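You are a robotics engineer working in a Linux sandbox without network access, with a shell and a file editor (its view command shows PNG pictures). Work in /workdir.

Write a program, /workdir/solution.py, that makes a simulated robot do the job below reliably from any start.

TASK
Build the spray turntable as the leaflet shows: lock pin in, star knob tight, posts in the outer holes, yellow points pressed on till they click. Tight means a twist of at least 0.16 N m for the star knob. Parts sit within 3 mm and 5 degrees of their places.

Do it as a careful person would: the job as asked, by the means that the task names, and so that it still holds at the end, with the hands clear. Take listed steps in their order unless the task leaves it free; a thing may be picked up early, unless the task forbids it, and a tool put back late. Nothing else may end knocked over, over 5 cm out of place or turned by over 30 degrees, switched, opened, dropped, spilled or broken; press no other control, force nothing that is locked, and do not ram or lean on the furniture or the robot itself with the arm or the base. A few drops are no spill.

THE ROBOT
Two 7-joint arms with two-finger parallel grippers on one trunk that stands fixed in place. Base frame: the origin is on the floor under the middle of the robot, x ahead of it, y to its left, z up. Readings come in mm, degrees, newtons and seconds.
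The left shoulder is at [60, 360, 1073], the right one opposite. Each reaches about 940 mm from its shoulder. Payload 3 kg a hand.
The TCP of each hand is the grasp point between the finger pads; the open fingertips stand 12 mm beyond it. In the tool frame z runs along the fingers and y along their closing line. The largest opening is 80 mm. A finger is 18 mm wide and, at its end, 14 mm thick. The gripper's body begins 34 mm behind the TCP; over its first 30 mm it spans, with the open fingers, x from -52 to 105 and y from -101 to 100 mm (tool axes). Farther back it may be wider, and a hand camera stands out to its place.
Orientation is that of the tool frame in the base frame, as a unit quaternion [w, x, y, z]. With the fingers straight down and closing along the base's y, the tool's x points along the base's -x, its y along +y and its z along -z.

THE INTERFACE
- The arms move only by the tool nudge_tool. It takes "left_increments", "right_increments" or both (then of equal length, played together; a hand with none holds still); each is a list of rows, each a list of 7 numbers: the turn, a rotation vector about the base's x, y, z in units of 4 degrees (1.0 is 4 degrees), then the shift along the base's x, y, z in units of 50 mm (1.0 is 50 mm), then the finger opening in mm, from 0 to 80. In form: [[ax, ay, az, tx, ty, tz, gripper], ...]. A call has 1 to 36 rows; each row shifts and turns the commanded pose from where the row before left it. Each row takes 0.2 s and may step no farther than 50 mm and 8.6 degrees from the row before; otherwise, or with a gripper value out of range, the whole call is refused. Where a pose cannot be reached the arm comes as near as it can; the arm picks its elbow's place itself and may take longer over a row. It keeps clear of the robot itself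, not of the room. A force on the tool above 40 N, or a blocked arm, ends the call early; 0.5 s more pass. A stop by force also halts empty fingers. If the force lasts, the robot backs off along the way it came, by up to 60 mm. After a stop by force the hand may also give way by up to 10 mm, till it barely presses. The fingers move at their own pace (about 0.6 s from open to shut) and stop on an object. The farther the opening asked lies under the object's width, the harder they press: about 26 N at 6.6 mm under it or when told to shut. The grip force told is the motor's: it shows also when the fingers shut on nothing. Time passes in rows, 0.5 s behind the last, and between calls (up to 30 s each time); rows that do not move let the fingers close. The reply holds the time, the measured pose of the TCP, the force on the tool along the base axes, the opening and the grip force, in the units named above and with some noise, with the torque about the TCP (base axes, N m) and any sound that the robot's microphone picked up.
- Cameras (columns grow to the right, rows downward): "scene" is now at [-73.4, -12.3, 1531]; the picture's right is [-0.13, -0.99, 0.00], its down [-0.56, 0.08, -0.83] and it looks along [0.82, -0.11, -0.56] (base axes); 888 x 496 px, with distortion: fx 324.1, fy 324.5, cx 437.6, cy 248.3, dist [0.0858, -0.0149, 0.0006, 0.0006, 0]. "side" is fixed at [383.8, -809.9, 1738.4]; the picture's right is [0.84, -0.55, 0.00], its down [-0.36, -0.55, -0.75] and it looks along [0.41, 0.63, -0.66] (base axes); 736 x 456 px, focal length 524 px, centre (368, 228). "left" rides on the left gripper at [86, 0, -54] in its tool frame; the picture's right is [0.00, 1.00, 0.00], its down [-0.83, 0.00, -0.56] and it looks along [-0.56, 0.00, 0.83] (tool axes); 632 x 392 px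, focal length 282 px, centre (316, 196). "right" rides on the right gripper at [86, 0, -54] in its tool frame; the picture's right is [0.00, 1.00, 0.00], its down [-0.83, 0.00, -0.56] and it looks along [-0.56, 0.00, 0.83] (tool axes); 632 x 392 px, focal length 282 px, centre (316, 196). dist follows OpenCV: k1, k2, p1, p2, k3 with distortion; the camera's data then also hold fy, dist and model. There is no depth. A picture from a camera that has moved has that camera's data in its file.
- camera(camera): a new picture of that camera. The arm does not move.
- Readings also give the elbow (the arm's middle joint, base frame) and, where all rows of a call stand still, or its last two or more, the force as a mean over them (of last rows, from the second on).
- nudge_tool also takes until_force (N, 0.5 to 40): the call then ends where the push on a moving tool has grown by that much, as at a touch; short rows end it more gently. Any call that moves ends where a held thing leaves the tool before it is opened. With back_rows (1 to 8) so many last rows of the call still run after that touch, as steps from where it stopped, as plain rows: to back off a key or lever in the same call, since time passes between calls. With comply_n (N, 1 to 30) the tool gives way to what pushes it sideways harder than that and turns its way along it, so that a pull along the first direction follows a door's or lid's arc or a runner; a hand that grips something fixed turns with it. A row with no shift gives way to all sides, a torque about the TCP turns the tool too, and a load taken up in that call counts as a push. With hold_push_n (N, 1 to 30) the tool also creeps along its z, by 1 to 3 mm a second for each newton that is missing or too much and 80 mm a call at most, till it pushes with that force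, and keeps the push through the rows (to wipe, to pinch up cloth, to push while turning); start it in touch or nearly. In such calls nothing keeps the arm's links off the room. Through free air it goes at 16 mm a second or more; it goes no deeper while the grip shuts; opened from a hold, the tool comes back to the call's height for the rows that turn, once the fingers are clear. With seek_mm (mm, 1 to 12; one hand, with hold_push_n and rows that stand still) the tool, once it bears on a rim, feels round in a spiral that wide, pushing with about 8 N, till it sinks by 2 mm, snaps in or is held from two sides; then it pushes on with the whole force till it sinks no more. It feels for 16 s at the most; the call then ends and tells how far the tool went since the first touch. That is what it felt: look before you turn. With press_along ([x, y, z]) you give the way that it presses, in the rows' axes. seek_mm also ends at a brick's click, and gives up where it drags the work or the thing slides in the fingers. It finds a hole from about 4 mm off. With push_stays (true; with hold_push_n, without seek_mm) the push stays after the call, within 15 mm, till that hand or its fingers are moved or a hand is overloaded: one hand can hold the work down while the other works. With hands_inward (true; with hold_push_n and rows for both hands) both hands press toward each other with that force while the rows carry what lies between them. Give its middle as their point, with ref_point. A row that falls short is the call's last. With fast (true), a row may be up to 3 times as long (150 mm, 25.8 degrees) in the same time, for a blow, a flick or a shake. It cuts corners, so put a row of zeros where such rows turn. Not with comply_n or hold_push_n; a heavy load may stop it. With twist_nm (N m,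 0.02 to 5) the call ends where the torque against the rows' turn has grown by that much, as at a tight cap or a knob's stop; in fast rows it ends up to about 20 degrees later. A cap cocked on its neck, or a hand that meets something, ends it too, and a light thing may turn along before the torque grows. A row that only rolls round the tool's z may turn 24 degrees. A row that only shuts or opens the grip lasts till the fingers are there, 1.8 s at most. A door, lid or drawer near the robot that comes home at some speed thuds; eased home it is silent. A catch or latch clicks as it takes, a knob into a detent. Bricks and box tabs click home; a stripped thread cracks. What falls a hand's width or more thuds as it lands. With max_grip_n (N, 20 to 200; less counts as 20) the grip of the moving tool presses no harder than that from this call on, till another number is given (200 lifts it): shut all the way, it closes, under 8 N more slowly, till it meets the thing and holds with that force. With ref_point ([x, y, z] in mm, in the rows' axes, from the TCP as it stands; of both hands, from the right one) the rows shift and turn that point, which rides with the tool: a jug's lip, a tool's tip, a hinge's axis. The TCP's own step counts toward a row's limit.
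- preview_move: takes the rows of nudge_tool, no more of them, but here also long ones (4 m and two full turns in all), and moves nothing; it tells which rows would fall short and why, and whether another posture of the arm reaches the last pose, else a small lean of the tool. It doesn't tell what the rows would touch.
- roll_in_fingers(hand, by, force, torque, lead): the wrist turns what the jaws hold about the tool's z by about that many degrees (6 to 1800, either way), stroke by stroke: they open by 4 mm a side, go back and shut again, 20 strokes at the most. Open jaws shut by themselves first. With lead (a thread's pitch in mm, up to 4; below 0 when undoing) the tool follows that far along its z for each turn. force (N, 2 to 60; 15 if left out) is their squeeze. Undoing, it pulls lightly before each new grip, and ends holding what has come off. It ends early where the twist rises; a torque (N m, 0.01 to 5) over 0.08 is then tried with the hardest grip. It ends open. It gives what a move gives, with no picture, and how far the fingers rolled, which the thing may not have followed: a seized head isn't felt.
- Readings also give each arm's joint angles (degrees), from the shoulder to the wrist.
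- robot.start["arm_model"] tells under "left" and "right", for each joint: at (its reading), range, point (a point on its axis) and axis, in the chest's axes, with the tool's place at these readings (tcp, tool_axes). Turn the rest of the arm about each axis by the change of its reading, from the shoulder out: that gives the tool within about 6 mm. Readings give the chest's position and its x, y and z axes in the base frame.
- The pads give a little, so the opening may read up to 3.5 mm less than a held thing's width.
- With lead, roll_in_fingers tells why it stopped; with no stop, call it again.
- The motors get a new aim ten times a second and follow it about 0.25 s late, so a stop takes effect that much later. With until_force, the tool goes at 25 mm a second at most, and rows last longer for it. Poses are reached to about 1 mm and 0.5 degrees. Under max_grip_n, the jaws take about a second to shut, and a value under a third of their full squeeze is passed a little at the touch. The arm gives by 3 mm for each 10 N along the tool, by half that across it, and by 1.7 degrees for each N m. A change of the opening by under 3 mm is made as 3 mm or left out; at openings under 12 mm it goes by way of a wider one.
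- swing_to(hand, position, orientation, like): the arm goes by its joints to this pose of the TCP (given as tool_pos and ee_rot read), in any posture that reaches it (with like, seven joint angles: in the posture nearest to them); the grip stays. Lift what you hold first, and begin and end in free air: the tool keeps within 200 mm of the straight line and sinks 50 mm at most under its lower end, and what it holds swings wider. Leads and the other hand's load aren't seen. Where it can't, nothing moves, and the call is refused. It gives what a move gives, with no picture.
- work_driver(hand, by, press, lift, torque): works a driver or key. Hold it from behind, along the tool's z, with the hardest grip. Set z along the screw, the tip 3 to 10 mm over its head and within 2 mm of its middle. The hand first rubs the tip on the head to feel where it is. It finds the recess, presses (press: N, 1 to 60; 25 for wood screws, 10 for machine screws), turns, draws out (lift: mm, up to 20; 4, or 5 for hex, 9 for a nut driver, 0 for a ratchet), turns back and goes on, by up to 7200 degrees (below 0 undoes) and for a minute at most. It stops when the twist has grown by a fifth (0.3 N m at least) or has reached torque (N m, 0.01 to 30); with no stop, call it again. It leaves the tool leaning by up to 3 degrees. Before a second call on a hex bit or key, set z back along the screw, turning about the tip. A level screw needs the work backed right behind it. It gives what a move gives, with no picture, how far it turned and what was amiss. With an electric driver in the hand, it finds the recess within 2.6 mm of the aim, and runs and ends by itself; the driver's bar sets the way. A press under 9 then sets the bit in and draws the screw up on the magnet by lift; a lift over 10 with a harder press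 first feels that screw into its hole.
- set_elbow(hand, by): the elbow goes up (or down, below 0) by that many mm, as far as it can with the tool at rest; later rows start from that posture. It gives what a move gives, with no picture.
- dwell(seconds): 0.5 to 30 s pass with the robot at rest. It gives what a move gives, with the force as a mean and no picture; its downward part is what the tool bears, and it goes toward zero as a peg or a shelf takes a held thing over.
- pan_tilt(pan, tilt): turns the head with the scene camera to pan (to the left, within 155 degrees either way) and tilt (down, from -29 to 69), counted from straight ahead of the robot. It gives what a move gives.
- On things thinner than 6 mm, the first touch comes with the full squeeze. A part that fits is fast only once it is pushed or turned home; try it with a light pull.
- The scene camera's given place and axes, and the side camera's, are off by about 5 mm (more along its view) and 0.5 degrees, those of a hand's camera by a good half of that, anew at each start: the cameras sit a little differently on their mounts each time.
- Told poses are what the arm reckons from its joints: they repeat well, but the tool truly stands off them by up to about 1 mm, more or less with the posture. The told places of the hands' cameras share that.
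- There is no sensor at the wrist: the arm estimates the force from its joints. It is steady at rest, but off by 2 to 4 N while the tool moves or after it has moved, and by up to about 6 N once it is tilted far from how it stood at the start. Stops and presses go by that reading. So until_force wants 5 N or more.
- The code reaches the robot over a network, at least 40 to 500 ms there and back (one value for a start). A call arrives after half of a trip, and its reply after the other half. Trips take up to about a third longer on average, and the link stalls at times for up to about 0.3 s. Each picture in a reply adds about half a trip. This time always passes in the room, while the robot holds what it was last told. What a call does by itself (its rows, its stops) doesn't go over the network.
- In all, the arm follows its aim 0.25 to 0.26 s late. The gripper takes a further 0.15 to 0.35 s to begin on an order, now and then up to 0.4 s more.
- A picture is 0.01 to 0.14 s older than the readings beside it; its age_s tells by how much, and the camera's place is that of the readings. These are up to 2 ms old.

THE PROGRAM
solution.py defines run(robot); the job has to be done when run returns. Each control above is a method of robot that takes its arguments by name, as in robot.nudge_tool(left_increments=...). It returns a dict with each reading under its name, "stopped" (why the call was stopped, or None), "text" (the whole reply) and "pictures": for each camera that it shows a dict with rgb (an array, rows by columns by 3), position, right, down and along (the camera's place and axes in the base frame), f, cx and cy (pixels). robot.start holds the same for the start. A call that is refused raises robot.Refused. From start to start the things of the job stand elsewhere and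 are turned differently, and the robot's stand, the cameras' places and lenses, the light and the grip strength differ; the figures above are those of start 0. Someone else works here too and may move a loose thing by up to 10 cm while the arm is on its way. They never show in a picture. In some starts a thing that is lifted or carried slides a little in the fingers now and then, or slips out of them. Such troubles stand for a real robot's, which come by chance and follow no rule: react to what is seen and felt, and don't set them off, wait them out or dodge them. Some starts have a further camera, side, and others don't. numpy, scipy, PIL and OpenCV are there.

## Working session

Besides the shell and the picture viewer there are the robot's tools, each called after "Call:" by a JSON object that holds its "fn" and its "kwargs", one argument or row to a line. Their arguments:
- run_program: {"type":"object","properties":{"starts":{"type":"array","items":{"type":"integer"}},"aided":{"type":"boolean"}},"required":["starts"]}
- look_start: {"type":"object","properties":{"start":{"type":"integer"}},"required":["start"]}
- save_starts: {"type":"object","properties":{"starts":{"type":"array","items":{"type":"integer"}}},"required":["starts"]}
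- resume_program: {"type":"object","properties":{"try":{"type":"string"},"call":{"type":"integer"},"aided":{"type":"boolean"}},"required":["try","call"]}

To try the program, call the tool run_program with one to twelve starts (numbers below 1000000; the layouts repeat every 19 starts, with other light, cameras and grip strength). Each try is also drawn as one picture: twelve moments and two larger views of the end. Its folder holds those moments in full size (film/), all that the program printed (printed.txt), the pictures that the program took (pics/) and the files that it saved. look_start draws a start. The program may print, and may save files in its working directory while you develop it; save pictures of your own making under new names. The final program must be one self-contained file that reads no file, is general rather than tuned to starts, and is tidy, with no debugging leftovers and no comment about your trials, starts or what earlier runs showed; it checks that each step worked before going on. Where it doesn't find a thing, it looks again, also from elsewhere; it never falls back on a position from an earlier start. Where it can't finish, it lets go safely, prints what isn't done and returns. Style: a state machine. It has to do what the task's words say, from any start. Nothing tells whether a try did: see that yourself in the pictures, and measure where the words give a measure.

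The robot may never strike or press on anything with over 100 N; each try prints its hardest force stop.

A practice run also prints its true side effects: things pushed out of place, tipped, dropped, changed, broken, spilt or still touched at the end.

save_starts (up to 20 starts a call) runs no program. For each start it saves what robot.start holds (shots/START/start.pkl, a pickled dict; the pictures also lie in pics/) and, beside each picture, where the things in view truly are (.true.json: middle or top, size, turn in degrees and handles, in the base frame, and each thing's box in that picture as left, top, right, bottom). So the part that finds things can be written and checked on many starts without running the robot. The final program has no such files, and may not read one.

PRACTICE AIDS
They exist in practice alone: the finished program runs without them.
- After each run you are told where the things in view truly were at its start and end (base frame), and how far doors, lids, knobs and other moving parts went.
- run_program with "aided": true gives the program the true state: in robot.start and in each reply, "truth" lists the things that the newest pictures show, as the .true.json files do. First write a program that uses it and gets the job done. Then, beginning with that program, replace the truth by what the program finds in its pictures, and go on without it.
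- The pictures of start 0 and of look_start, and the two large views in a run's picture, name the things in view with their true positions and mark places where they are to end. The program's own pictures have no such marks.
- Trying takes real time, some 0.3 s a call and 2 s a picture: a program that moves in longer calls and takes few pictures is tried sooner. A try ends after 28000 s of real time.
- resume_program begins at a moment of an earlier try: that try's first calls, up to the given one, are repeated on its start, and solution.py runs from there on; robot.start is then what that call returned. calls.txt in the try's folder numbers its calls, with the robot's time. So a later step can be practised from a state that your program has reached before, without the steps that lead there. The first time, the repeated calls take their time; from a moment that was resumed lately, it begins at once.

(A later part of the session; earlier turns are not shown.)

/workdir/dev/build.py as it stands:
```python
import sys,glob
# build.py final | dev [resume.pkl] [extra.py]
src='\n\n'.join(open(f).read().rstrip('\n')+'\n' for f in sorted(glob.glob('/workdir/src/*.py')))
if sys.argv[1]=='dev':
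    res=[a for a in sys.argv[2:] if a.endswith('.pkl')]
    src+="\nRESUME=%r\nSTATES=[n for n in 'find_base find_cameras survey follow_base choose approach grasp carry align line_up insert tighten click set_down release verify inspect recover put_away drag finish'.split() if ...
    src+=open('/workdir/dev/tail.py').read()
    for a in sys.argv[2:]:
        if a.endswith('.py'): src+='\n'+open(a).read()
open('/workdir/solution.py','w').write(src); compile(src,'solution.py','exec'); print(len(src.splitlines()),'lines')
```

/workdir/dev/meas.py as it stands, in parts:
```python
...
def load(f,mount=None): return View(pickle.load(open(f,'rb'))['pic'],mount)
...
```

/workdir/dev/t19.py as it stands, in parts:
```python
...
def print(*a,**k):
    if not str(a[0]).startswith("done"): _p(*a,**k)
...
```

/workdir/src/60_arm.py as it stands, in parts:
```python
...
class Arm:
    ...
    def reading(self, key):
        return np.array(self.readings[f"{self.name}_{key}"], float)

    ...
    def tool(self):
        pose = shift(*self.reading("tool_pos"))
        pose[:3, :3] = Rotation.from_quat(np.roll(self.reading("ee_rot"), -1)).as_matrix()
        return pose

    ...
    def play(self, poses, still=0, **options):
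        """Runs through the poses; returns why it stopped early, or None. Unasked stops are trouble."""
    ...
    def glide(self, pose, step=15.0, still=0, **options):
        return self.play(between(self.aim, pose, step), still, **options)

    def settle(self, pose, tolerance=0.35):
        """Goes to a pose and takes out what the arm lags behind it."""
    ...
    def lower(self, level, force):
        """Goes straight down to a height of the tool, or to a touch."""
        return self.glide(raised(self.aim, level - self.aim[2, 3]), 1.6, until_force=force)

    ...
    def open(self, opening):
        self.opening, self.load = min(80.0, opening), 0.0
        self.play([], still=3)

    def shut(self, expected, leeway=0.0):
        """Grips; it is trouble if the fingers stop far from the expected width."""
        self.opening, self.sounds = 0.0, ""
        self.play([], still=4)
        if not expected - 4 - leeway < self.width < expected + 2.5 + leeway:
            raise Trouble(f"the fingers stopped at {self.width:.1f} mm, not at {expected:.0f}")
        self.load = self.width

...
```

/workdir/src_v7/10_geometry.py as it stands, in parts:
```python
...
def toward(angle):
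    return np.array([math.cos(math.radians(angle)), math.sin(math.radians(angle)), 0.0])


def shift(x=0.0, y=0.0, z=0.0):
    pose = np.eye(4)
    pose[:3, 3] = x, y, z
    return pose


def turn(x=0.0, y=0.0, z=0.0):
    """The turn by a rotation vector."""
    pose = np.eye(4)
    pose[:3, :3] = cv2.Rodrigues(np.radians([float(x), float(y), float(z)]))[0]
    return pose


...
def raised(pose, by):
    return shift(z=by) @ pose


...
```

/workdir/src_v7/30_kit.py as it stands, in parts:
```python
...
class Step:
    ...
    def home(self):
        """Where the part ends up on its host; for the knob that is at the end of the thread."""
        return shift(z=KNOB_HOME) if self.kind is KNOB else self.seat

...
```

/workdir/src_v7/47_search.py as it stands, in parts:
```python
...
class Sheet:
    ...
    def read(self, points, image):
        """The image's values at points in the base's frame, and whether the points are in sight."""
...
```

```bash
cd /workdir && cat > dev/x_cone.py <<'E'
def run(robot):
    import builtins; print = builtins.print
    robot.start['arm_model'] = pickle.load(open('/workdir/shots/0/start.pkl', 'rb'))['arm_model']
    arm = Arm(robot, 'right'); arm.opening = 0; robot.camera(camera='scene')
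    def P(name, xy=(661, -34)):
        return next((q for q in arm.readings.get('truth') or [] if q['name'] == name and np.hypot(q['centre'][0] - xy[0], q['centre'][1] - xy[1]) < 30), None)
    def T(x, y, z, yaw=0, lean=0): return shift(x, y, z) @ turn(z=yaw) @ turn(y=-lean) @ DOWN
    def dy(a, b): return (b['yaw'] - a['yaw'] + 180) % 360 - 180
    robot.nudge_tool(right_increments=[[0, 0, 0, 0, 0, 12.2 / 550, 0]] * 11 + [[0] * 7]); arm.readings = robot.dwell(seconds=0.5); arm.aim = arm.tool
    arm.open(32); arm.glide(raised(arm.aim, 40), 5.0)
    arm.opening = 38; arm.glide(T(700, -100, 1170), 30.0); arm.glide(T(782, -247, 1150), 30.0); arm.settle(T(782, -247, 1030)); arm.glide(T(782, -247, 989), 5.0); arm.settle(T(782, -247, 989))
    arm.shut(24); arm.glide(T(782, -247, 1150), 12.0); arm.glide(T(661, -34, 1150), 20.0); arm.settle(T(661, -34, 1108))
    print('over', P('riser post')['centre'], P('cone point')['centre'])
    e = np.array(P('riser post')['centre']) - P('cone point')['centre']
    arm.settle(T(661 + e[0], -34 + e[1], 1108)); arm.lower(1090, 8); print('on', arm.tool[:3, 3], arm.reading('contact_force'), arm.sounds, P('cone point'))
    arm.glide(raised(arm.aim, max(arm.tool[2, 3] - arm.aim[2, 3], 0)), 1.2, still=1); home = arm.aim; arm.open(32); print('free', P('cone point'), arm.sounds)
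    for dz in (0, 1, -2):
        out = []
        for r, a in itertools.product((1, 2), (0, 90, 180, 270)):
            arm.opening = 0; arm.play([], still=4); arm.glide(shift(*r * toward(a) + dz * UP) @ home, 1.0, still=1)
            c, p = P('cone point'), P('riser post'); f = arm.reading('contact_force')[2]; arm.open(32); arm.glide(home, still=1); c2, p2 = P('cone point'), P('riser post')
            if not c2 or not p2: print(out, 'LOST', r, a); return
            out.append('t%d/%d f%.0f>t%d/%d dy%d/%d z%d' % (c['tilt'], p['tilt'], f, c2['tilt'], p2['tilt'], dy(c, c2), dy(p, p2), c2['centre'][2]))
        print(dz, out, arm.sounds)
    arm.glide(raised(home, 45), 5.0); c = P('cone point')['centre']
    for lean, off in ((0, 7), (30, 7), (30, 0), (15, 7)):
        tip = shift(home[0, 3], home[1, 3], 1114.5) @ turn(y=-lean) @ DOWN @ shift(0, off, -9)
        arm.opening = 0; arm.settle(raised(tip, 10)); out = []
        for k in range(22):
            arm.glide(raised(arm.aim, -2), still=1); q = P('cone point'); f = arm.reading('contact_force')
            if f[2] > 4: out.append('%.1f f%.0f,%.0f,%.0f t%d z%d%s' % (arm.tool[2, 3] - tip[2, 3], *f, q['tilt'], q['centre'][2], '!' * ('snap' in arm.sounds)))
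            if f[2] > 28 or q['tilt'] > 6: break
        a = P('cone point'); arm.glide(raised(tip, 12), 1.5); b = P('cone point'); arm.sounds = ''
        print('tip', lean, off, out, '>', b and (b['tilt'], dy(a, b), b['centre']))
E
python3 dev/build.py dev dev/x_cone.py
```

```text
2409 lines
```

Call:
{"fn": "resume_program", "kwargs": {
  "try": "029_start108",
  "call": 834,
  "aided": true
}}

```text
start 108: the program ran to its end; ended at 1803 s after 193 calls; force stops 0; side effects: none; picture: runs/036_start108/film.png
truly, at the start (base frame, mm): nylon roller middle [675.0, 350.0, 990.0], turned -89.0 degrees; nylon roller middle [675.0, 292.0, 990.0], turned -89.0 degrees; nylon roller middle [675.0, 234.0, 990.0], turned -89.0 degrees; nylon roller middle [675.0, 176.0, 990.0], turned -89.0 degrees; bronze bushing middle [745.0, 350.0, 996.0], turned -90.0 degrees; platter middle [880.0, 280.0, 994.0], turned -90.0 degrees; long arm middle [805.0, -430.0, 985.0], turned 0.0 degrees; short arm middle [770.0, -370.0, 985.0], turned 0.0 degrees; thick washer middle [745.0, 292.0, 985.0], turned -90.0 degrees; lock pin middle [745.0, 165.0, 1000.0], turned -90.0 degrees; riser post middle [670.0, -310.0, 999.0], turned -90.0 degrees; riser post middle [726.0, -310.0, 999.0], turned -90.0 degrees; riser post middle [782.0, -310.0, 999.0], turned -90.0 degrees; riser post middle [838.0, -310.0, 999.0], turned -90.0 degrees; star knob middle [745.0, 227.0, 989.0], turned -90.0 degrees; cone point middle [670.0, -247.0, 993.0], turned -90.0 degrees
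truly, at the end (base frame, mm): nylon roller middle [755.0, 27.0, 1008.0], turned 180.0 degrees; nylon roller middle [693.0, -35.0, 1008.0], turned -90.0 degrees; platter middle [755.0, -35.0, 1040.0], turned -91.0 degrees; long arm middle [755.0, -35.0, 1049.0], turned 88.0 degrees; short arm middle [755.0, -35.0, 1048.0], turned 178.0 degrees; thick washer middle [755.0, -35.0, 1059.0], turned -122.0 degrees; lock pin middle [703.0, -86.0, 1023.0], turned -102.0 degrees; riser post middle [662.0, -31.0, 1066.0], turned -44.0 degrees; riser post middle [849.0, -38.0, 1065.0], turned -11.0 degrees; riser post middle [752.0, -167.0, 1066.0], turned -80.0 degrees; riser post middle [759.0, 96.0, 1066.0], turned -62.0 degrees; star knob middle [755.0, -35.0, 1075.0], turned -75.0 degrees; cone point middle [759.0, 96.0, 1097.0], turned -66.0 degrees; cone point middle [849.0, -38.0, 1097.0], turned -77.0 degrees; cone point middle [662.0, -31.0, 1097.0], turned -91.0 degrees; cone point middle [838.0, -247.0, 993.0], turned -90.0 degrees
over [661.0, -33.0, 1066.0] [661.0, -34.0, 1112.0]
on [ 660.8  -32.5 1094.1] [-2.2 -1.2  2.6]  {'name': 'cone point', 'centre': [661.0, -33.0, 1098.0], 'size': [24.0, 24.0, 34.0], 'yaw': -90.0, 'tilt': 0, 'foot_top_z': [1081.0, 1115.0]}
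free {'name': 'cone point', 'centre': [661.0, -33.0, 1098.0], 'size': [24.0, 24.0, 34.0], 'yaw': -90.0, 'tilt': 0, 'foot_top_z': [1081.0, 1115.0]} 
0 ['t0/0 f1>t0/0 dy0/0 z1098', 't0/0 f1>t0/0 dy0/0 z1098', 't0/0 f2>t0/0 dy0/0 z1098', 't0/1 f2>t0/0 dy0/0 z1098', 't0/1 f2>t0/0 dy1/0 z1098', 't0/2 f2>t0/0 dy0/0 z1098', 't0/1 f2>t0/0 dy0/0 z1098', 't0/2 f3>t0/0 dy-1/0 z1098'] 
1 ['t0/0 f2>t0/0 dy1/0 z1098', 't0/1 f2>t0/0 dy-1/0 z1098', 't0/0 f1>t0/0 dy0/0 z1098', 't0/0 f1>t0/0 dy-2/0 z1098', 't0/1 f1>t0/0 dy1/0 z1098', 't0/3 f0>t0/0 dy0/0 z1098', 't0/1 f1>t0/0 dy1/0 z1098', 't0/2 f1>t0/0 dy0/0 z1098'] 
-2 ['t0/0 f5>t0/0 dy1/0 z1098', 't0/0 f6>t0/0 dy1/0 z1098', 't0/0 f5>t0/0 dy-1/0 z1098', 't0/0 f4>t0/0 dy0/0 z1098', 't0/1 f5>t0/0 dy0/0 z1098', 't0/1 f6>t0/0 dy0/0 z1098', 't0/1 f4>t0/0 dy0/0 z1098', 't0/0 f5>t0/0 dy0/0 z1098'] 
tip 0 7 ['3.8 f-0,-1,4 t0 z1098', '3.6 f-0,-1,7 t0 z1098', '3.6 f-0,-1,11 t0 z1097', '3.5 f-0,-1,14 t0 z1097', '3.4 f0,-1,16 t0 z1097', '3.3 f-0,-1,19 t0 z1097', '2.3 f-0,-1,22 t0 z1096!', '2.2 f-0,-0,24 t0 z1096!', '2.1 f-0,-0,28 t0 z1096!', '2.0 f-0,-1,31 t0 z1096!'] > (0, 0.0, [662.0, -33.0, 1097.0])
tip 30 7 ['8.5 f-1,-0,4 t0 z1097', '6.5 f-2,-0,5 t0 z1097', '4.2 f-1,0,4 t0 z1097', '2.8 f-1,-0,6 t0 z1097', '2.7 f-1,-1,10 t0 z1096', '2.5 f-1,-1,14 t1 z1096', '2.6 f-1,-2,15 t1 z1096', '2.4 f-1,-1,17 t0 z1096', '2.4 f-1,-1,20 t0 z1096', '2.3 f-2,-1,24 t0 z1096', '2.2 f-1,-2,26 t1 z1096', '2.1 f-2,-3,29 t0 z1096'] > (0, 1.0, [662.0, -32.0, 1097.0])
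tip 30 0 ['2.8 f-2,-2,7 t0 z1096', '2.7 f-2,-2,8 t0 z1096', '2.5 f-2,-2,10 t0 z1096', '2.3 f-2,-2,14 t0 z1096', '2.2 f-3,-2,17 t0 z1096', '2.0 f-2,-2,20 t0 z1096', '1.7 f-3,-3,24 t0 z1096', '1.6 f-3,-3,27 t0 z1096', '1.6 f-3,-3,30 t0 z1096'] > (0, 1.0, [662.0, -31.0, 1097.0])
tip 15 7 ['2.8 f-1,-3,5 t0 z1097', '2.6 f-1,-3,8 t0 z1096', '2.5 f-1,-3,12 t1 z1096', '2.3 f-1,-3,15 t1 z1096', '2.3 f-1,-2,16 t1 z1096', '2.2 f-0,-3,19 t1 z1096', '2.1 f-0,-3,23 t0 z1096', '2.0 f-1,-3,26 t0 z1096', '1.9 f-1,-3,29 t0 z1096'] > (0, 0.0, [662.0, -31.0, 1097.0])
```

```bash
cd /workdir && python3 - <<'E'
s=open('dev/x_cone.py').read()
i=s.index("    arm.opening = 38")
s=s[:i]+'''    arm.opening = 34; arm.glide(T(700, 0, 1170), 30.0); arm.glide(T(661, -34, 1150), 30.0); arm.settle(T(661, -33.6, 1100)); home = T(661, -33.6, 1073); arm.glide(home, 5.0); arm.settle(home)
    for way in ('null', 'z', 'null', 'z'):
        out = []
        for r, a in itertools.product((1, 2), (0, 90, 180, 270, 45, 225)):
            c = P('riser post')['centre']; home = T(c[0], c[1], 1073); arm.settle(home)
            arm.opening = 0; arm.play([], still=4); arm.glide(shift(*r * toward(a) - 3 * UP) @ home, 1.0, still=1)
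            arm.glide(raised(arm.aim, max(arm.tool[2, 3] - arm.aim[2, 3], 0)) if way == 'z' else shift(*(arm.tool - arm.aim)[:3, 3]) @ arm.aim, 1.2, still=1)
            p = P('riser post'); arm.open(28); p2 = P('riser post')
            if not p2 or p2['tilt'] > 4: print(way, out, 'LOST', r, a, p, p2); return
            out.append('t%d>%d dy%d' % (p['tilt'], p2['tilt'], dy(p, p2)))
        print(way, out, arm.sounds)
'''
open('dev/x_post.py','w').write(s)
E
python3 dev/build.py dev dev/x_post.py; grep -h "heard: snap" runs/0[12]*/log.txt | grep -o "^ *#[0-9]* \[[^]]*\]\|[0-9.]*\]$" | paste - - | awk '{print $2, int($NF+0)}' | sort | uniq -c | sort -k2,2 -k3n | awk '{printf "%s %s x%s; ", $2,$3,$1}'; grep -n "def fingertip_poses" -B3 -A14 src/55_plan.py; sed -n 1,45p src/55_plan.py
```

```text
2396 lines
[] 9 x3; [] 10 x2; [] 11 x8; [] 12 x10; [] 13 x14; [] 14 x11; [] 15 x12; [] 16 x22; [] 17 x21; [] 18 x17; [] 19 x14; [] 20 x14; [] 21 x14; [] 22 x7; 53-
54-
55-@functools.lru_cache(maxsize=None)
56:def fingertip_poses():
57-    """Poses of the tool in which the lowest spot of the shut fingers lies at the origin."""
58-    leans = [(0, 0)] + [lean * toward(way) for lean in (8, 16, 25, 35, 45) for way in range(0, 360, 30)]
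59-    tools = np.array([leaning(yaw, lean) for yaw in range(0, 360, 15) for lean in leans])
60-    tips = tools[:, :3, :3] @ finger_points(0, 0).T
61-    lowest = tips[:, 2:] < tips[:, 2:].min(2, keepdims=True) + 0.5
62-    tools[:, :3, 3] = -(tips * lowest).sum(2) / lowest.sum(2)
63-    return tools
64-
65-
66-def crowding(room, tools, width, spare):
67-    """What it costs to have the hand at these poses, opened by spare more than a width; infinite if it has no room."""
68-    costs = 8 * tools[:, 2, 1] ** 2
69-    checks = [(finger_points(width, 0.5), np.inf), (hand_points(width + LET_GO_BY, 0.5, 2.5), np.inf),
70-              (hand_points(width + spare, 1.5, 5), 1.5), (hand_points(width + spare, 3, 10), 0.5)]
# ----------------------------------------------------------------------------
# Choosing a grasp that suits both where a part lies and where it has to go
# ----------------------------------------------------------------------------

OPEN_BY, LET_GO_BY = 14, 8
LOOK_FROM = 45.0
TALLEST = 48.0
STROKE = 60
WAY_IN = 60.0


@dataclass(eq=False)
class Grip:
    """The tool's pose in the part's frame, the width between the fingers, and what it lacks in firmness."""
    pose: np.ndarray
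    width: float
    cost: float = 0.0


@dataclass
class Move:
    """The part goes from source to goal: the seat of a step or, with no step, a spot on the board."""
    cost: float
    arm: "Arm" = None
    grip: Grip = None
    source: np.ndarray = None
    goal: np.ndarray = None
    step: Step = None


@dataclass
class Station:
    """For each arm and grip, what it costs to have the part at a place, and which of its like poses it then has."""
    costs: np.ndarray
    poses: np.ndarray
    step: Step = None


@functools.lru_cache(maxsize=None)
def grips_of(kind):
    grips = []
    for hold in kind.holds:
        hand = hand_points(hold.width + LET_GO_BY, 0.5, 3)
        line, length = np.linspace(*hold.line, 60), math.dist(*hold.line)
        for tilt, back in itertools.product(hold.tilts, (0, 3, 5.5, 8)):
```

Call:
{"fn": "resume_program", "kwargs": {
  "try": "029_start108",
  "call": 834,
  "aided": true
}}

```text
start 108: the program ran to its end; ended at 2057 s after 378 calls; force stops 0; side effects: none; picture: runs/037_start108/film.png
truly, at the start (base frame, mm): nylon roller middle [675.0, 350.0, 990.0], turned -89.0 degrees; nylon roller middle [675.0, 292.0, 990.0], turned -89.0 degrees; nylon roller middle [675.0, 234.0, 990.0], turned -89.0 degrees; nylon roller middle [675.0, 176.0, 990.0], turned -89.0 degrees; bronze bushing middle [745.0, 350.0, 996.0], turned -90.0 degrees; platter middle [880.0, 280.0, 994.0], turned -90.0 degrees; long arm middle [805.0, -430.0, 985.0], turned 0.0 degrees; short arm middle [770.0, -370.0, 985.0], turned 0.0 degrees; thick washer middle [745.0, 292.0, 985.0], turned -90.0 degrees; lock pin middle [745.0, 165.0, 1000.0], turned -90.0 degrees; riser post middle [670.0, -310.0, 999.0], turned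 -90.0 degrees; riser post middle [726.0, -310.0, 999.0], turned -90.0 degrees; riser post middle [782.0, -310.0, 999.0], turned -90.0 degrees; riser post middle [838.0, -310.0, 999.0], turned -90.0 degrees; star knob middle [745.0, 227.0, 989.0], turned -90.0 degrees; cone point middle [670.0, -247.0, 993.0], turned -90.0 degrees
truly, at the end (base frame, mm): nylon roller middle [755.0, 27.0, 1008.0], turned -180.0 degrees; nylon roller middle [693.0, -35.0, 1008.0], turned -90.0 degrees; platter middle [755.0, -35.0, 1040.0], turned -91.0 degrees; long arm middle [755.0, -35.0, 1049.0], turned 89.0 degrees; short arm middle [755.0, -35.0, 1048.0], turned 180.0 degrees; thick washer middle [755.0, -35.0, 1059.0], turned -122.0 degrees; lock pin middle [703.0, -87.0, 1023.0], turned -101.0 degrees; riser post middle [661.0, -35.0, 1066.0], turned -56.0 degrees; riser post middle [849.0, -35.0, 1065.0], turned -10.0 degrees; riser post middle [754.0, -167.0, 1066.0], turned -76.0 degrees; riser post middle [757.0, 97.0, 1066.0], turned -61.0 degrees; cone point middle [757.0, 97.0, 1097.0], turned -65.0 degrees; cone point middle [849.0, -35.0, 1097.0], turned -75.0 degrees; cone point middle [782.0, -247.0, 993.0], turned -90.0 degrees; cone point middle [838.0, -247.0, 993.0], turned -90.0 degrees; turntable base middle [755.0, -35.0, 1025.0], turned -90.0 degrees
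null ['t0>0 dy0', 't1>0 dy0', 't1>0 dy0', 't0>0 dy0', 't1>0 dy0', 't0>0 dy0', 't0>0 dy0', 't0>0 dy0', 't0>0 dy0', 't0>0 dy0', 't0>0 dy0', 't0>0 dy0'] 
z ['t0>0 dy0', 't0>0 dy0', 't0>0 dy0', 't0>0 dy0', 't0>0 dy0', 't0>0 dy0', 't0>0 dy0', 't0>0 dy1', 't0>0 dy0', 't0>0 dy0', 't0>0 dy0', 't0>0 dy0'] 
null ['t0>0 dy0', 't0>0 dy0', 't0>0 dy0', 't0>0 dy0', 't0>0 dy0', 't0>0 dy0', 't0>0 dy0', 't0>0 dy0', 't0>0 dy0', 't0>0 dy0', 't0>0 dy0', 't0>0 dy0'] 
z ['t0>0 dy0', 't0>0 dy0', 't0>0 dy0', 't0>0 dy0', 't0>0 dy0', 't0>0 dy0', 't0>0 dy0', 't0>0 dy0', 't0>0 dy0', 't0>0 dy0', 't0>0 dy0', 't0>0 dy0']
```

```bash
cd /workdir && sed -n 1,150p src/50_room.py; sed -n 66,98p src/55_plan.py
```

```text
# ----------------------------------------------------------------------------
# Room to move: heights over the bench, the arms' reach, and ways between poses
# ----------------------------------------------------------------------------

BOARD_X, BOARD_Y = (-145, 215), (-430, 430)
LEAFLET = Shape().prism([(131, 0), (305, 0), (305, 314), (280, 314), (131, 60)], (-210, 210), turn(x=90))
OUT_OF_REACH = 50.0


class Room:
    """The height of the things on the bench, and of the gap under those that overhang, in the base's frame."""
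    CELL = 1.5
    CORNER = np.array([-330.0, -660.0])
    COUNT = (500, 880)
    TO_GRID = np.diag([1 / CELL, 1 / CELL, 1, 1]) @ shift(*-CORNER)

    def __init__(self, bench, things, fenced=True):
        self.bench = bench
        x, y = (self.CORNER[i] + self.CELL * np.arange(self.COUNT[i]) for i in (0, 1))
        self.cells = np.stack(np.broadcast_arrays(x[:, None], y, 0.0), -1)
        off_board = np.maximum(np.abs(y) - BOARD_Y[1] - 15, x[:, None] - BOARD_X[1] - 15)
        self.heights = np.where(off_board > 80, 160, np.maximum(0.4 * off_board, 0)).astype(np.float32)
        self.heights[(x < BOARD_X[0] - 30) | (not fenced)] = 0
        self.floors, self.ceilings = self.heights.copy(), np.full(self.COUNT, 999, np.float32)
        for shape, pose in things:
            for solid in Shape().add(shape, inverse(bench) @ pose, edges=False).solids:
                self._stack(*solid)
        self.grown = {0: self.heights}

    def _stack(self, normals, offsets, corners):
        low = np.maximum((corners.min(0)[:2] - self.CORNER) // self.CELL, 0).astype(int)
        high = np.maximum((corners.max(0)[:2] - self.CORNER) // self.CELL + 2, 0).astype(int)
        patch = np.s_[low[0]:high[0], low[1]:high[1]]
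        feet = self.cells[patch]
        bottoms, tops = (z.reshape(feet.shape[:2]) for z in spans(normals, offsets, feet.reshape(-1, 3), 2))
        self.heights[patch] = np.fmax(self.heights[patch], tops)
        if corners[:, 2].min() > 40:
            self.ceilings[patch] = np.fmin(self.ceilings[patch], bottoms)
        else:
            self.floors[patch] = np.fmax(self.floors[patch], tops)

    def grown_by(self, margin):
        if margin not in self.grown:
            self.grown[margin] = cv2.dilate(self.heights, np.ones((2 * round(margin / self.CELL) + 1,) * 2))
        return self.grown[margin]

    def cell(self, points):
        places = carry(self.TO_GRID, points).T
        return tuple(np.clip(np.round(place).astype(int), 0, count - 1) for place, count in zip(places, self.COUNT))

    def over(self, points, margin=0):
        """How far points of the robot's frame lie over the highest thing within the margin."""
        points = carry(inverse(self.bench), points)
        return points[:, 2] - self.grown_by(margin)[self.cell(points)]

    def lift(self, poses, points, margin=0, ducking=False):
        """How far each pose has to rise, or else to duck, for the points to be clear; below 0 where they are."""
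        def depth(levels):
            return cv2.remap(levels, y, x, cv2.INTER_NEAREST, borderMode=cv2.BORDER_REPLICATE) - z

        local = np.float32(self.TO_GRID @ inverse(self.bench) @ np.reshape(poses, (-1, 4, 4)))
        points, lifts = np.float32(np.c_[points, np.ones(len(points))].T), [np.zeros(0)]
        for first in range(0, len(local), 100):
            x, y, z = (local[first:first + 100, axis] @ points for axis in range(3))
            sunk = depth(self.grown_by(margin))
            if ducking:
                sunk = np.maximum(np.minimum(sunk, -depth(self.ceilings)), depth(self.floors))
            lifts.append(sunk.max(1))
        return np.concatenate(lifts)


class Reach:
    """How hard it is for an arm to hold its tool at poses, from a model of its wrist."""
    TOOL_LENGTH, WRIST_OFFSET = 207.0, 88.0
    MOST_LEAN = 75

    def __init__(self, model, chest):
        self.shoulder = chest + model["point"][0]
        self.roll_range = model["range"][6]
        self.roll_sense = math.copysign(1, np.dot(model["axis"][6], model["tool_axes"][2]))

    def wrist(self, poses, room):
        """The last joint's angle, the place of the wrist, and how far that has to rise to be clear."""
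        x, z = poses[:, :3, 0], poses[:, :3, 2]
        flange = poses[:, :3, 3] - self.TOOL_LENGTH * z
        back = self.shoulder - flange
        back = unit(back - z * (back * z).sum(1, keepdims=True))
        angle = self.roll_sense * np.degrees(np.arctan2((np.cross(back, x) * z).sum(1), (back * x).sum(1)))
        middle, place = np.mean(self.roll_range), flange + self.WRIST_OFFSET * back
        depth = 85 + 60 * np.abs(np.cross(back, z)[:, 2])
        return wrap(angle - middle) + middle, place, depth - room.over(place, 60)

    def strain(self, poses, room, farthest=708):
        poses = np.reshape(poses, (-1, 4, 4))
        roll, wrist, lift = self.wrist(poses, room)
        stretch = np.linalg.norm(wrist - self.shoulder, axis=1)
        spare = np.minimum(roll - self.roll_range[0], self.roll_range[1] - roll)
        lean = np.degrees(np.arccos(np.clip(-poses[:, 2, 2], -1, 1)))
        beyond = np.max([stretch - farthest, 235 - stretch, 14 - spare, lean - self.MOST_LEAN, lift - 0.1], axis=0)
        cost = (np.maximum(stretch - 660, 0) / 30) ** 2 + (np.maximum(310 - stretch, 0) / 40) ** 2
        cost += (np.maximum(50 - spare, 0) / 30) ** 2 + (roll / 200) ** 2 + (lean / 20) ** 2 + lean / 40
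        return cost + (beyond > 0) * (OUT_OF_REACH + beyond)


def leaning(yaw, lean):
    """The tool turned by yaw and then leant by a level rotation vector."""
    return turn(lean[0], lean[1]) @ turn(z=yaw) @ DOWN


def yaw_and_lean(tool):
    axis = np.cross(-UP, tool[:3, 2])
    lean = unit(axis) * math.degrees(math.atan2(np.linalg.norm(axis), -tool[2, 2]))
    return yaw_of(turn(*-lean) @ tool @ DOWN), lean


def route(room, reach, start, end, points):
    """Poses that lead from above start to above end, with the points clear of the room."""
    (yaw, lean), (end_yaw, end_lean) = yaw_and_lean(start), yaw_and_lean(end)
    a, b = start[:3, 3], end[:3, 3]
    inward = unit((reach.shoulder - (a + b) / 2) * (1, 1, 0))
    short_way = wrap(end_yaw - yaw)
    options = []
    for swing, bow in itertools.product((short_way, short_way - math.copysign(360, short_way)), (0, 70, 150, -70)):
        length = max(np.linalg.norm(b - a) + 2 * abs(bow), 3 * abs(swing), 3 * np.linalg.norm(end_lean - lean))
        t = np.linspace(0, 1, int(length / 12) + 2)
        poses = np.array([leaning(yaw + s * swing, lean + s * (end_lean - lean)) for s in t])
        poses[:, :3, 3] = a + t[:, None] * (b - a) + np.sin(math.pi * t)[:, None] * bow * inward
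        z = poses[:, 2, 3] + np.maximum(room.lift(poses, points, 4.5), reach.wrist(poses, room)[2]).clip(0)
        z = (z - 0.8 * length * np.abs(t - t[:, None])).max(1)
        poses[:, 2, 3] = np.minimum(np.maximum.accumulate(z), np.maximum.accumulate(z[::-1])[::-1])
        off_table = BOARD_X[0] + 50 - carry(inverse(room.bench), poses[:, :3, 3])[:, 0].min()
        cost = reach.strain(poses, room).max() + length / 200 + z.max() / 60 + max(off_table, 0) / 10
        options.append((cost, poses))
    return min(options, key=lambda option: option[0])[1]


def viewpoints(reach, room, target, yaw, distance):
    """The easiest pose from which the hand's camera sees a point past the fingers, and its cost."""
    out = heading(target - reach.shoulder)
    poses, costs = [], []
    for swing, lean, farther in itertools.product((0, 25, -25, 50, -50), range(-20, 41, 10), (0, 40, 80)):
        tool = leaning(yaw + swing, lean * toward(out - 90))
        seen = carry(CAMERA, (distance + farther) * unit([0, -0.15, 1]))
        tool[:3, 3] = target - tool[:3, :3] @ seen
        poses.append(tool)
        costs.append(abs(swing) / 20 + farther / 40)
    costs = np.array(costs) + reach.strain(poses, room)
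    low = np.array(poses)[:, 2, 3] < room.bench[2, 3] + 150
    costs += OUT_OF_REACH * (low | (room.lift(poses, hand_points(80, 20, 20)) > 0))
    return poses[costs.argmin()], costs.min()
def crowding(room, tools, width, spare):
    """What it costs to have the hand at these poses, opened by spare more than a width; infinite if it has no room."""
    costs = 8 * tools[:, 2, 1] ** 2
    checks = [(finger_points(width, 0.5), np.inf), (hand_points(width + LET_GO_BY, 0.5, 2.5), np.inf),
              (hand_points(width + spare, 1.5, 5), 1.5), (hand_points(width + spare, 3, 10), 0.5)]
    for points, penalty in checks:
        fitting = np.flatnonzero(np.isfinite(costs))
        costs[fitting[room.lift(tools[fitting], points) > 0]] += penalty
    return costs


def free_places(room, kind, rests):
    """Poses in which a part could lie on bare spots of the board, to either side of the base."""
    reach = np.abs(kind.shape.corners() - kind.middle)[:, 1:].max() + 25
    skin = kind.shape.skin(6, 6)
    yaws = (90,) if kind is ROLLER else range(0, 360, 45)  # a roller must not roll to the table's edge
    for side in (1, -1):
        spots = room.bench @ np.array([shift(x, y * side) for x in range(-105, 121, 15) for y in range(125, 401, 15)])
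        spots, bare = spots[room.over(spots[:, :3, 3], reach) > -1], []
        for x, y in ((-20, 230), (-80, 150), (20, 320)):
            apart = [spot for spot in spots if all(gap(spot, other) > 60 for other in bare)]
            bare += sorted(apart, key=lambda spot: gap(spot, room.bench @ shift(x, y * side)))[:1]
        for spot, rest in itertools.product(bare, rests):
            for yaw in (0,) if abs(rest[2, 2]) > 0.99 and kind.is_round else yaws:
                place = spot @ turn(z=yaw) @ shift(*-carry(rest, kind.middle)[:2]) @ rest
                if room.lift(raised(place, 10), skin, 4.5)[0] < 0.5:
                    yield place


class Planner:
    """Plans for one part, which is left out of the room. Poses of the tool near those that were tried cost more."""
    DETOUR, OUT_OF_TURN = 8.0, 3.0
```

```bash
cd /workdir && cp -r src src_v8 && cat dev/slides.py | head -30; python3 - <<'E'
import re,glob,numpy as np
L={'rolle':15,'bushi':40,'platt':80,'lock ':46,'long ':150,'short':110,'washe':15,'star ':27,'post ':44,'point':34}
from scipy.spatial.transform import Rotation as R
out={}
for f in sorted(glob.glob('runs/02[49]_*/log.txt')+glob.glob('runs/028*/log.txt')):
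    prev=None;cur=''
    for l in open(f):
        m=re.search(r'== (.*?):',l)
        if m: cur=m.group(1)[:5]
        m=re.search(r'sight_held q([\d.]+) d \[(.*?)\] r \[(.*?)\]',l)
        if m:
            q=float(m.group(1)); d=np.array(m.group(2).split(),float); r=np.array(m.group(3).split(),float)
            if prev is not None and prev<0.7 and q>max(1.15*prev,prev+.08,.44):
                tip=np.array([0,0,L[cur]]); mv=max(np.linalg.norm(d),np.linalg.norm(d+R.from_rotvec(np.radians(r)).apply(tip)-tip))
                out.setdefault(cur,[]).append('%.1f(%.2f,r%.0f)'%(mv,prev,np.linalg.norm(r)))
            prev=q if prev is None else None
        else: prev=None
for k,v in out.items(): print(k,' '.join(sorted(v,key=lambda s:float(s.split('(')[0]))))
E
```

```text
import re,glob,sys,numpy as np
for f in sorted(glob.glob('/workdir/runs/02[4789]_*/log.txt')+glob.glob('/workdir/runs/0[3-9]*/log.txt')):
    cur=None;qs=[];first=True
    for l in open(f):
        m=re.search(r'== (.*?): (\w+) cost.*grip \[(.*?)\].*-> yaw (-?\d+) lean (\d+) mounting (\w+)',l)
        if m: cur=m; qs=[]; first=True
        if 'sight_held' in l: qs.append(l.split('q')[1][:4])
        if '] align inhand' in l and first:
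            first=False
            ih=np.array(re.search(r'inhand \[(.*?)\]',l).group(1).split(),float)
            if abs(ih[4])>2 or np.linalg.norm(ih[:3])>2.2: print(f.split('/')[-2],l.split()[0],cur.group(1)[:9],'lean',cur.group(5),'ih %.1f %.1f r%.1f'%(ih[0],ih[2],ih[4]),' '.join(qs[:5]))
rolle 1.1(0.50,r0) 1.2(0.45,r1) 1.5(0.25,r1) 1.7(0.63,r0) 1.7(0.69,r0) 1.7(0.15,r1) 1.8(0.64,r3) 1.8(0.57,r0) 1.8(0.60,r0) 1.8(0.47,r1) 1.9(0.40,r0) 1.9(0.19,r1) 1.9(0.62,r0) 2.0(0.31,r6) 2.0(0.60,r4) 2.0(0.45,r0) 2.0(0.57,r1) 2.1(0.67,r1) 2.2(0.58,r1) 2.2(0.60,r0) 2.3(0.50,r0) 2.4(0.48,r1) 2.4(0.50,r1) 2.4(0.39,r0) 2.5(0.52,r0) 2.7(0.54,r1) 2.7(0.45,r0) 2.8(0.47,r7) 2.8(0.64,r0) 2.9(0.57,r1) 2.9(0.00,r0) 3.0(0.49,r0) 3.3(0.35,r0) 3.3(0.49,r1) 3.6(0.41,r0) 3.7(0.17,r2) 3.9(0.33,r1) 4.6(0.39,r1) 7.2(0.59,r15)
lock  2.0(0.67,r0) 2.1(0.63,r2)
short 1.9(0.63,r0) 2.8(0.47,r1) 2.8(0.56,r1) 3.2(0.50,r1) 3.4(0.49,r0) 3.6(0.56,r1) 3.8(0.52,r1) 4.6(0.48,r3) 6.3(0.43,r3) 6.7(0.40,r3) 7.3(0.46,r1) 7.3(0.32,r4) 7.6(0.57,r3) 9.2(0.42,r4) 11.5(0.22,r7) 11.9(0.27,r7) 12.2(0.07,r7) 12.8(0.13,r7) 12.9(0.18,r7) 13.0(0.22,r7) 13.5(0.20,r7) 13.5(0.26,r7) 13.6(0.21,r7) 15.5(0.06,r9) 19.4(0.21,r11) 19.4(0.08,r11) 19.9(0.11,r11)
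washe 2.2(0.58,r1)
star  0.8(0.52,r1) 1.5(0.61,r2) 1.7(0.50,r2) 1.7(0.48,r2) 1.8(0.48,r2) 1.9(0.61,r2) 2.4(0.51,r1)
bushi 2.8(0.28,r1) 3.2(0.54,r1)
post  0.7(0.60,r1) 0.9(0.61,r1) 1.6(0.57,r1) 1.8(0.34,r1) 2.1(0.40,r1) 2.1(0.30,r0) 2.2(0.54,r1) 2.3(0.40,r1) 2.6(0.64,r0) 2.8(0.58,r1) 2.9(0.52,r2)
point 0.6(0.69,r1) 1.1(0.67,r3) 1.2(0.61,r3) 1.3(0.66,r2) 1.4(0.69,r1) 1.5(0.48,r1) 1.8(0.57,r0) 1.8(0.68,r1) 1.9(0.61,r1) 2.0(0.62,r0) 2.2(0.67,r4) 2.4(0.64,r3) 2.7(0.51,r5) 2.7(0.59,r3) 3.6(0.32,r5) 7.6(0.17,r9)
platt 1.9(0.44,r0) 3.4(0.17,r1)
long  1.3(0.13,r0)
```

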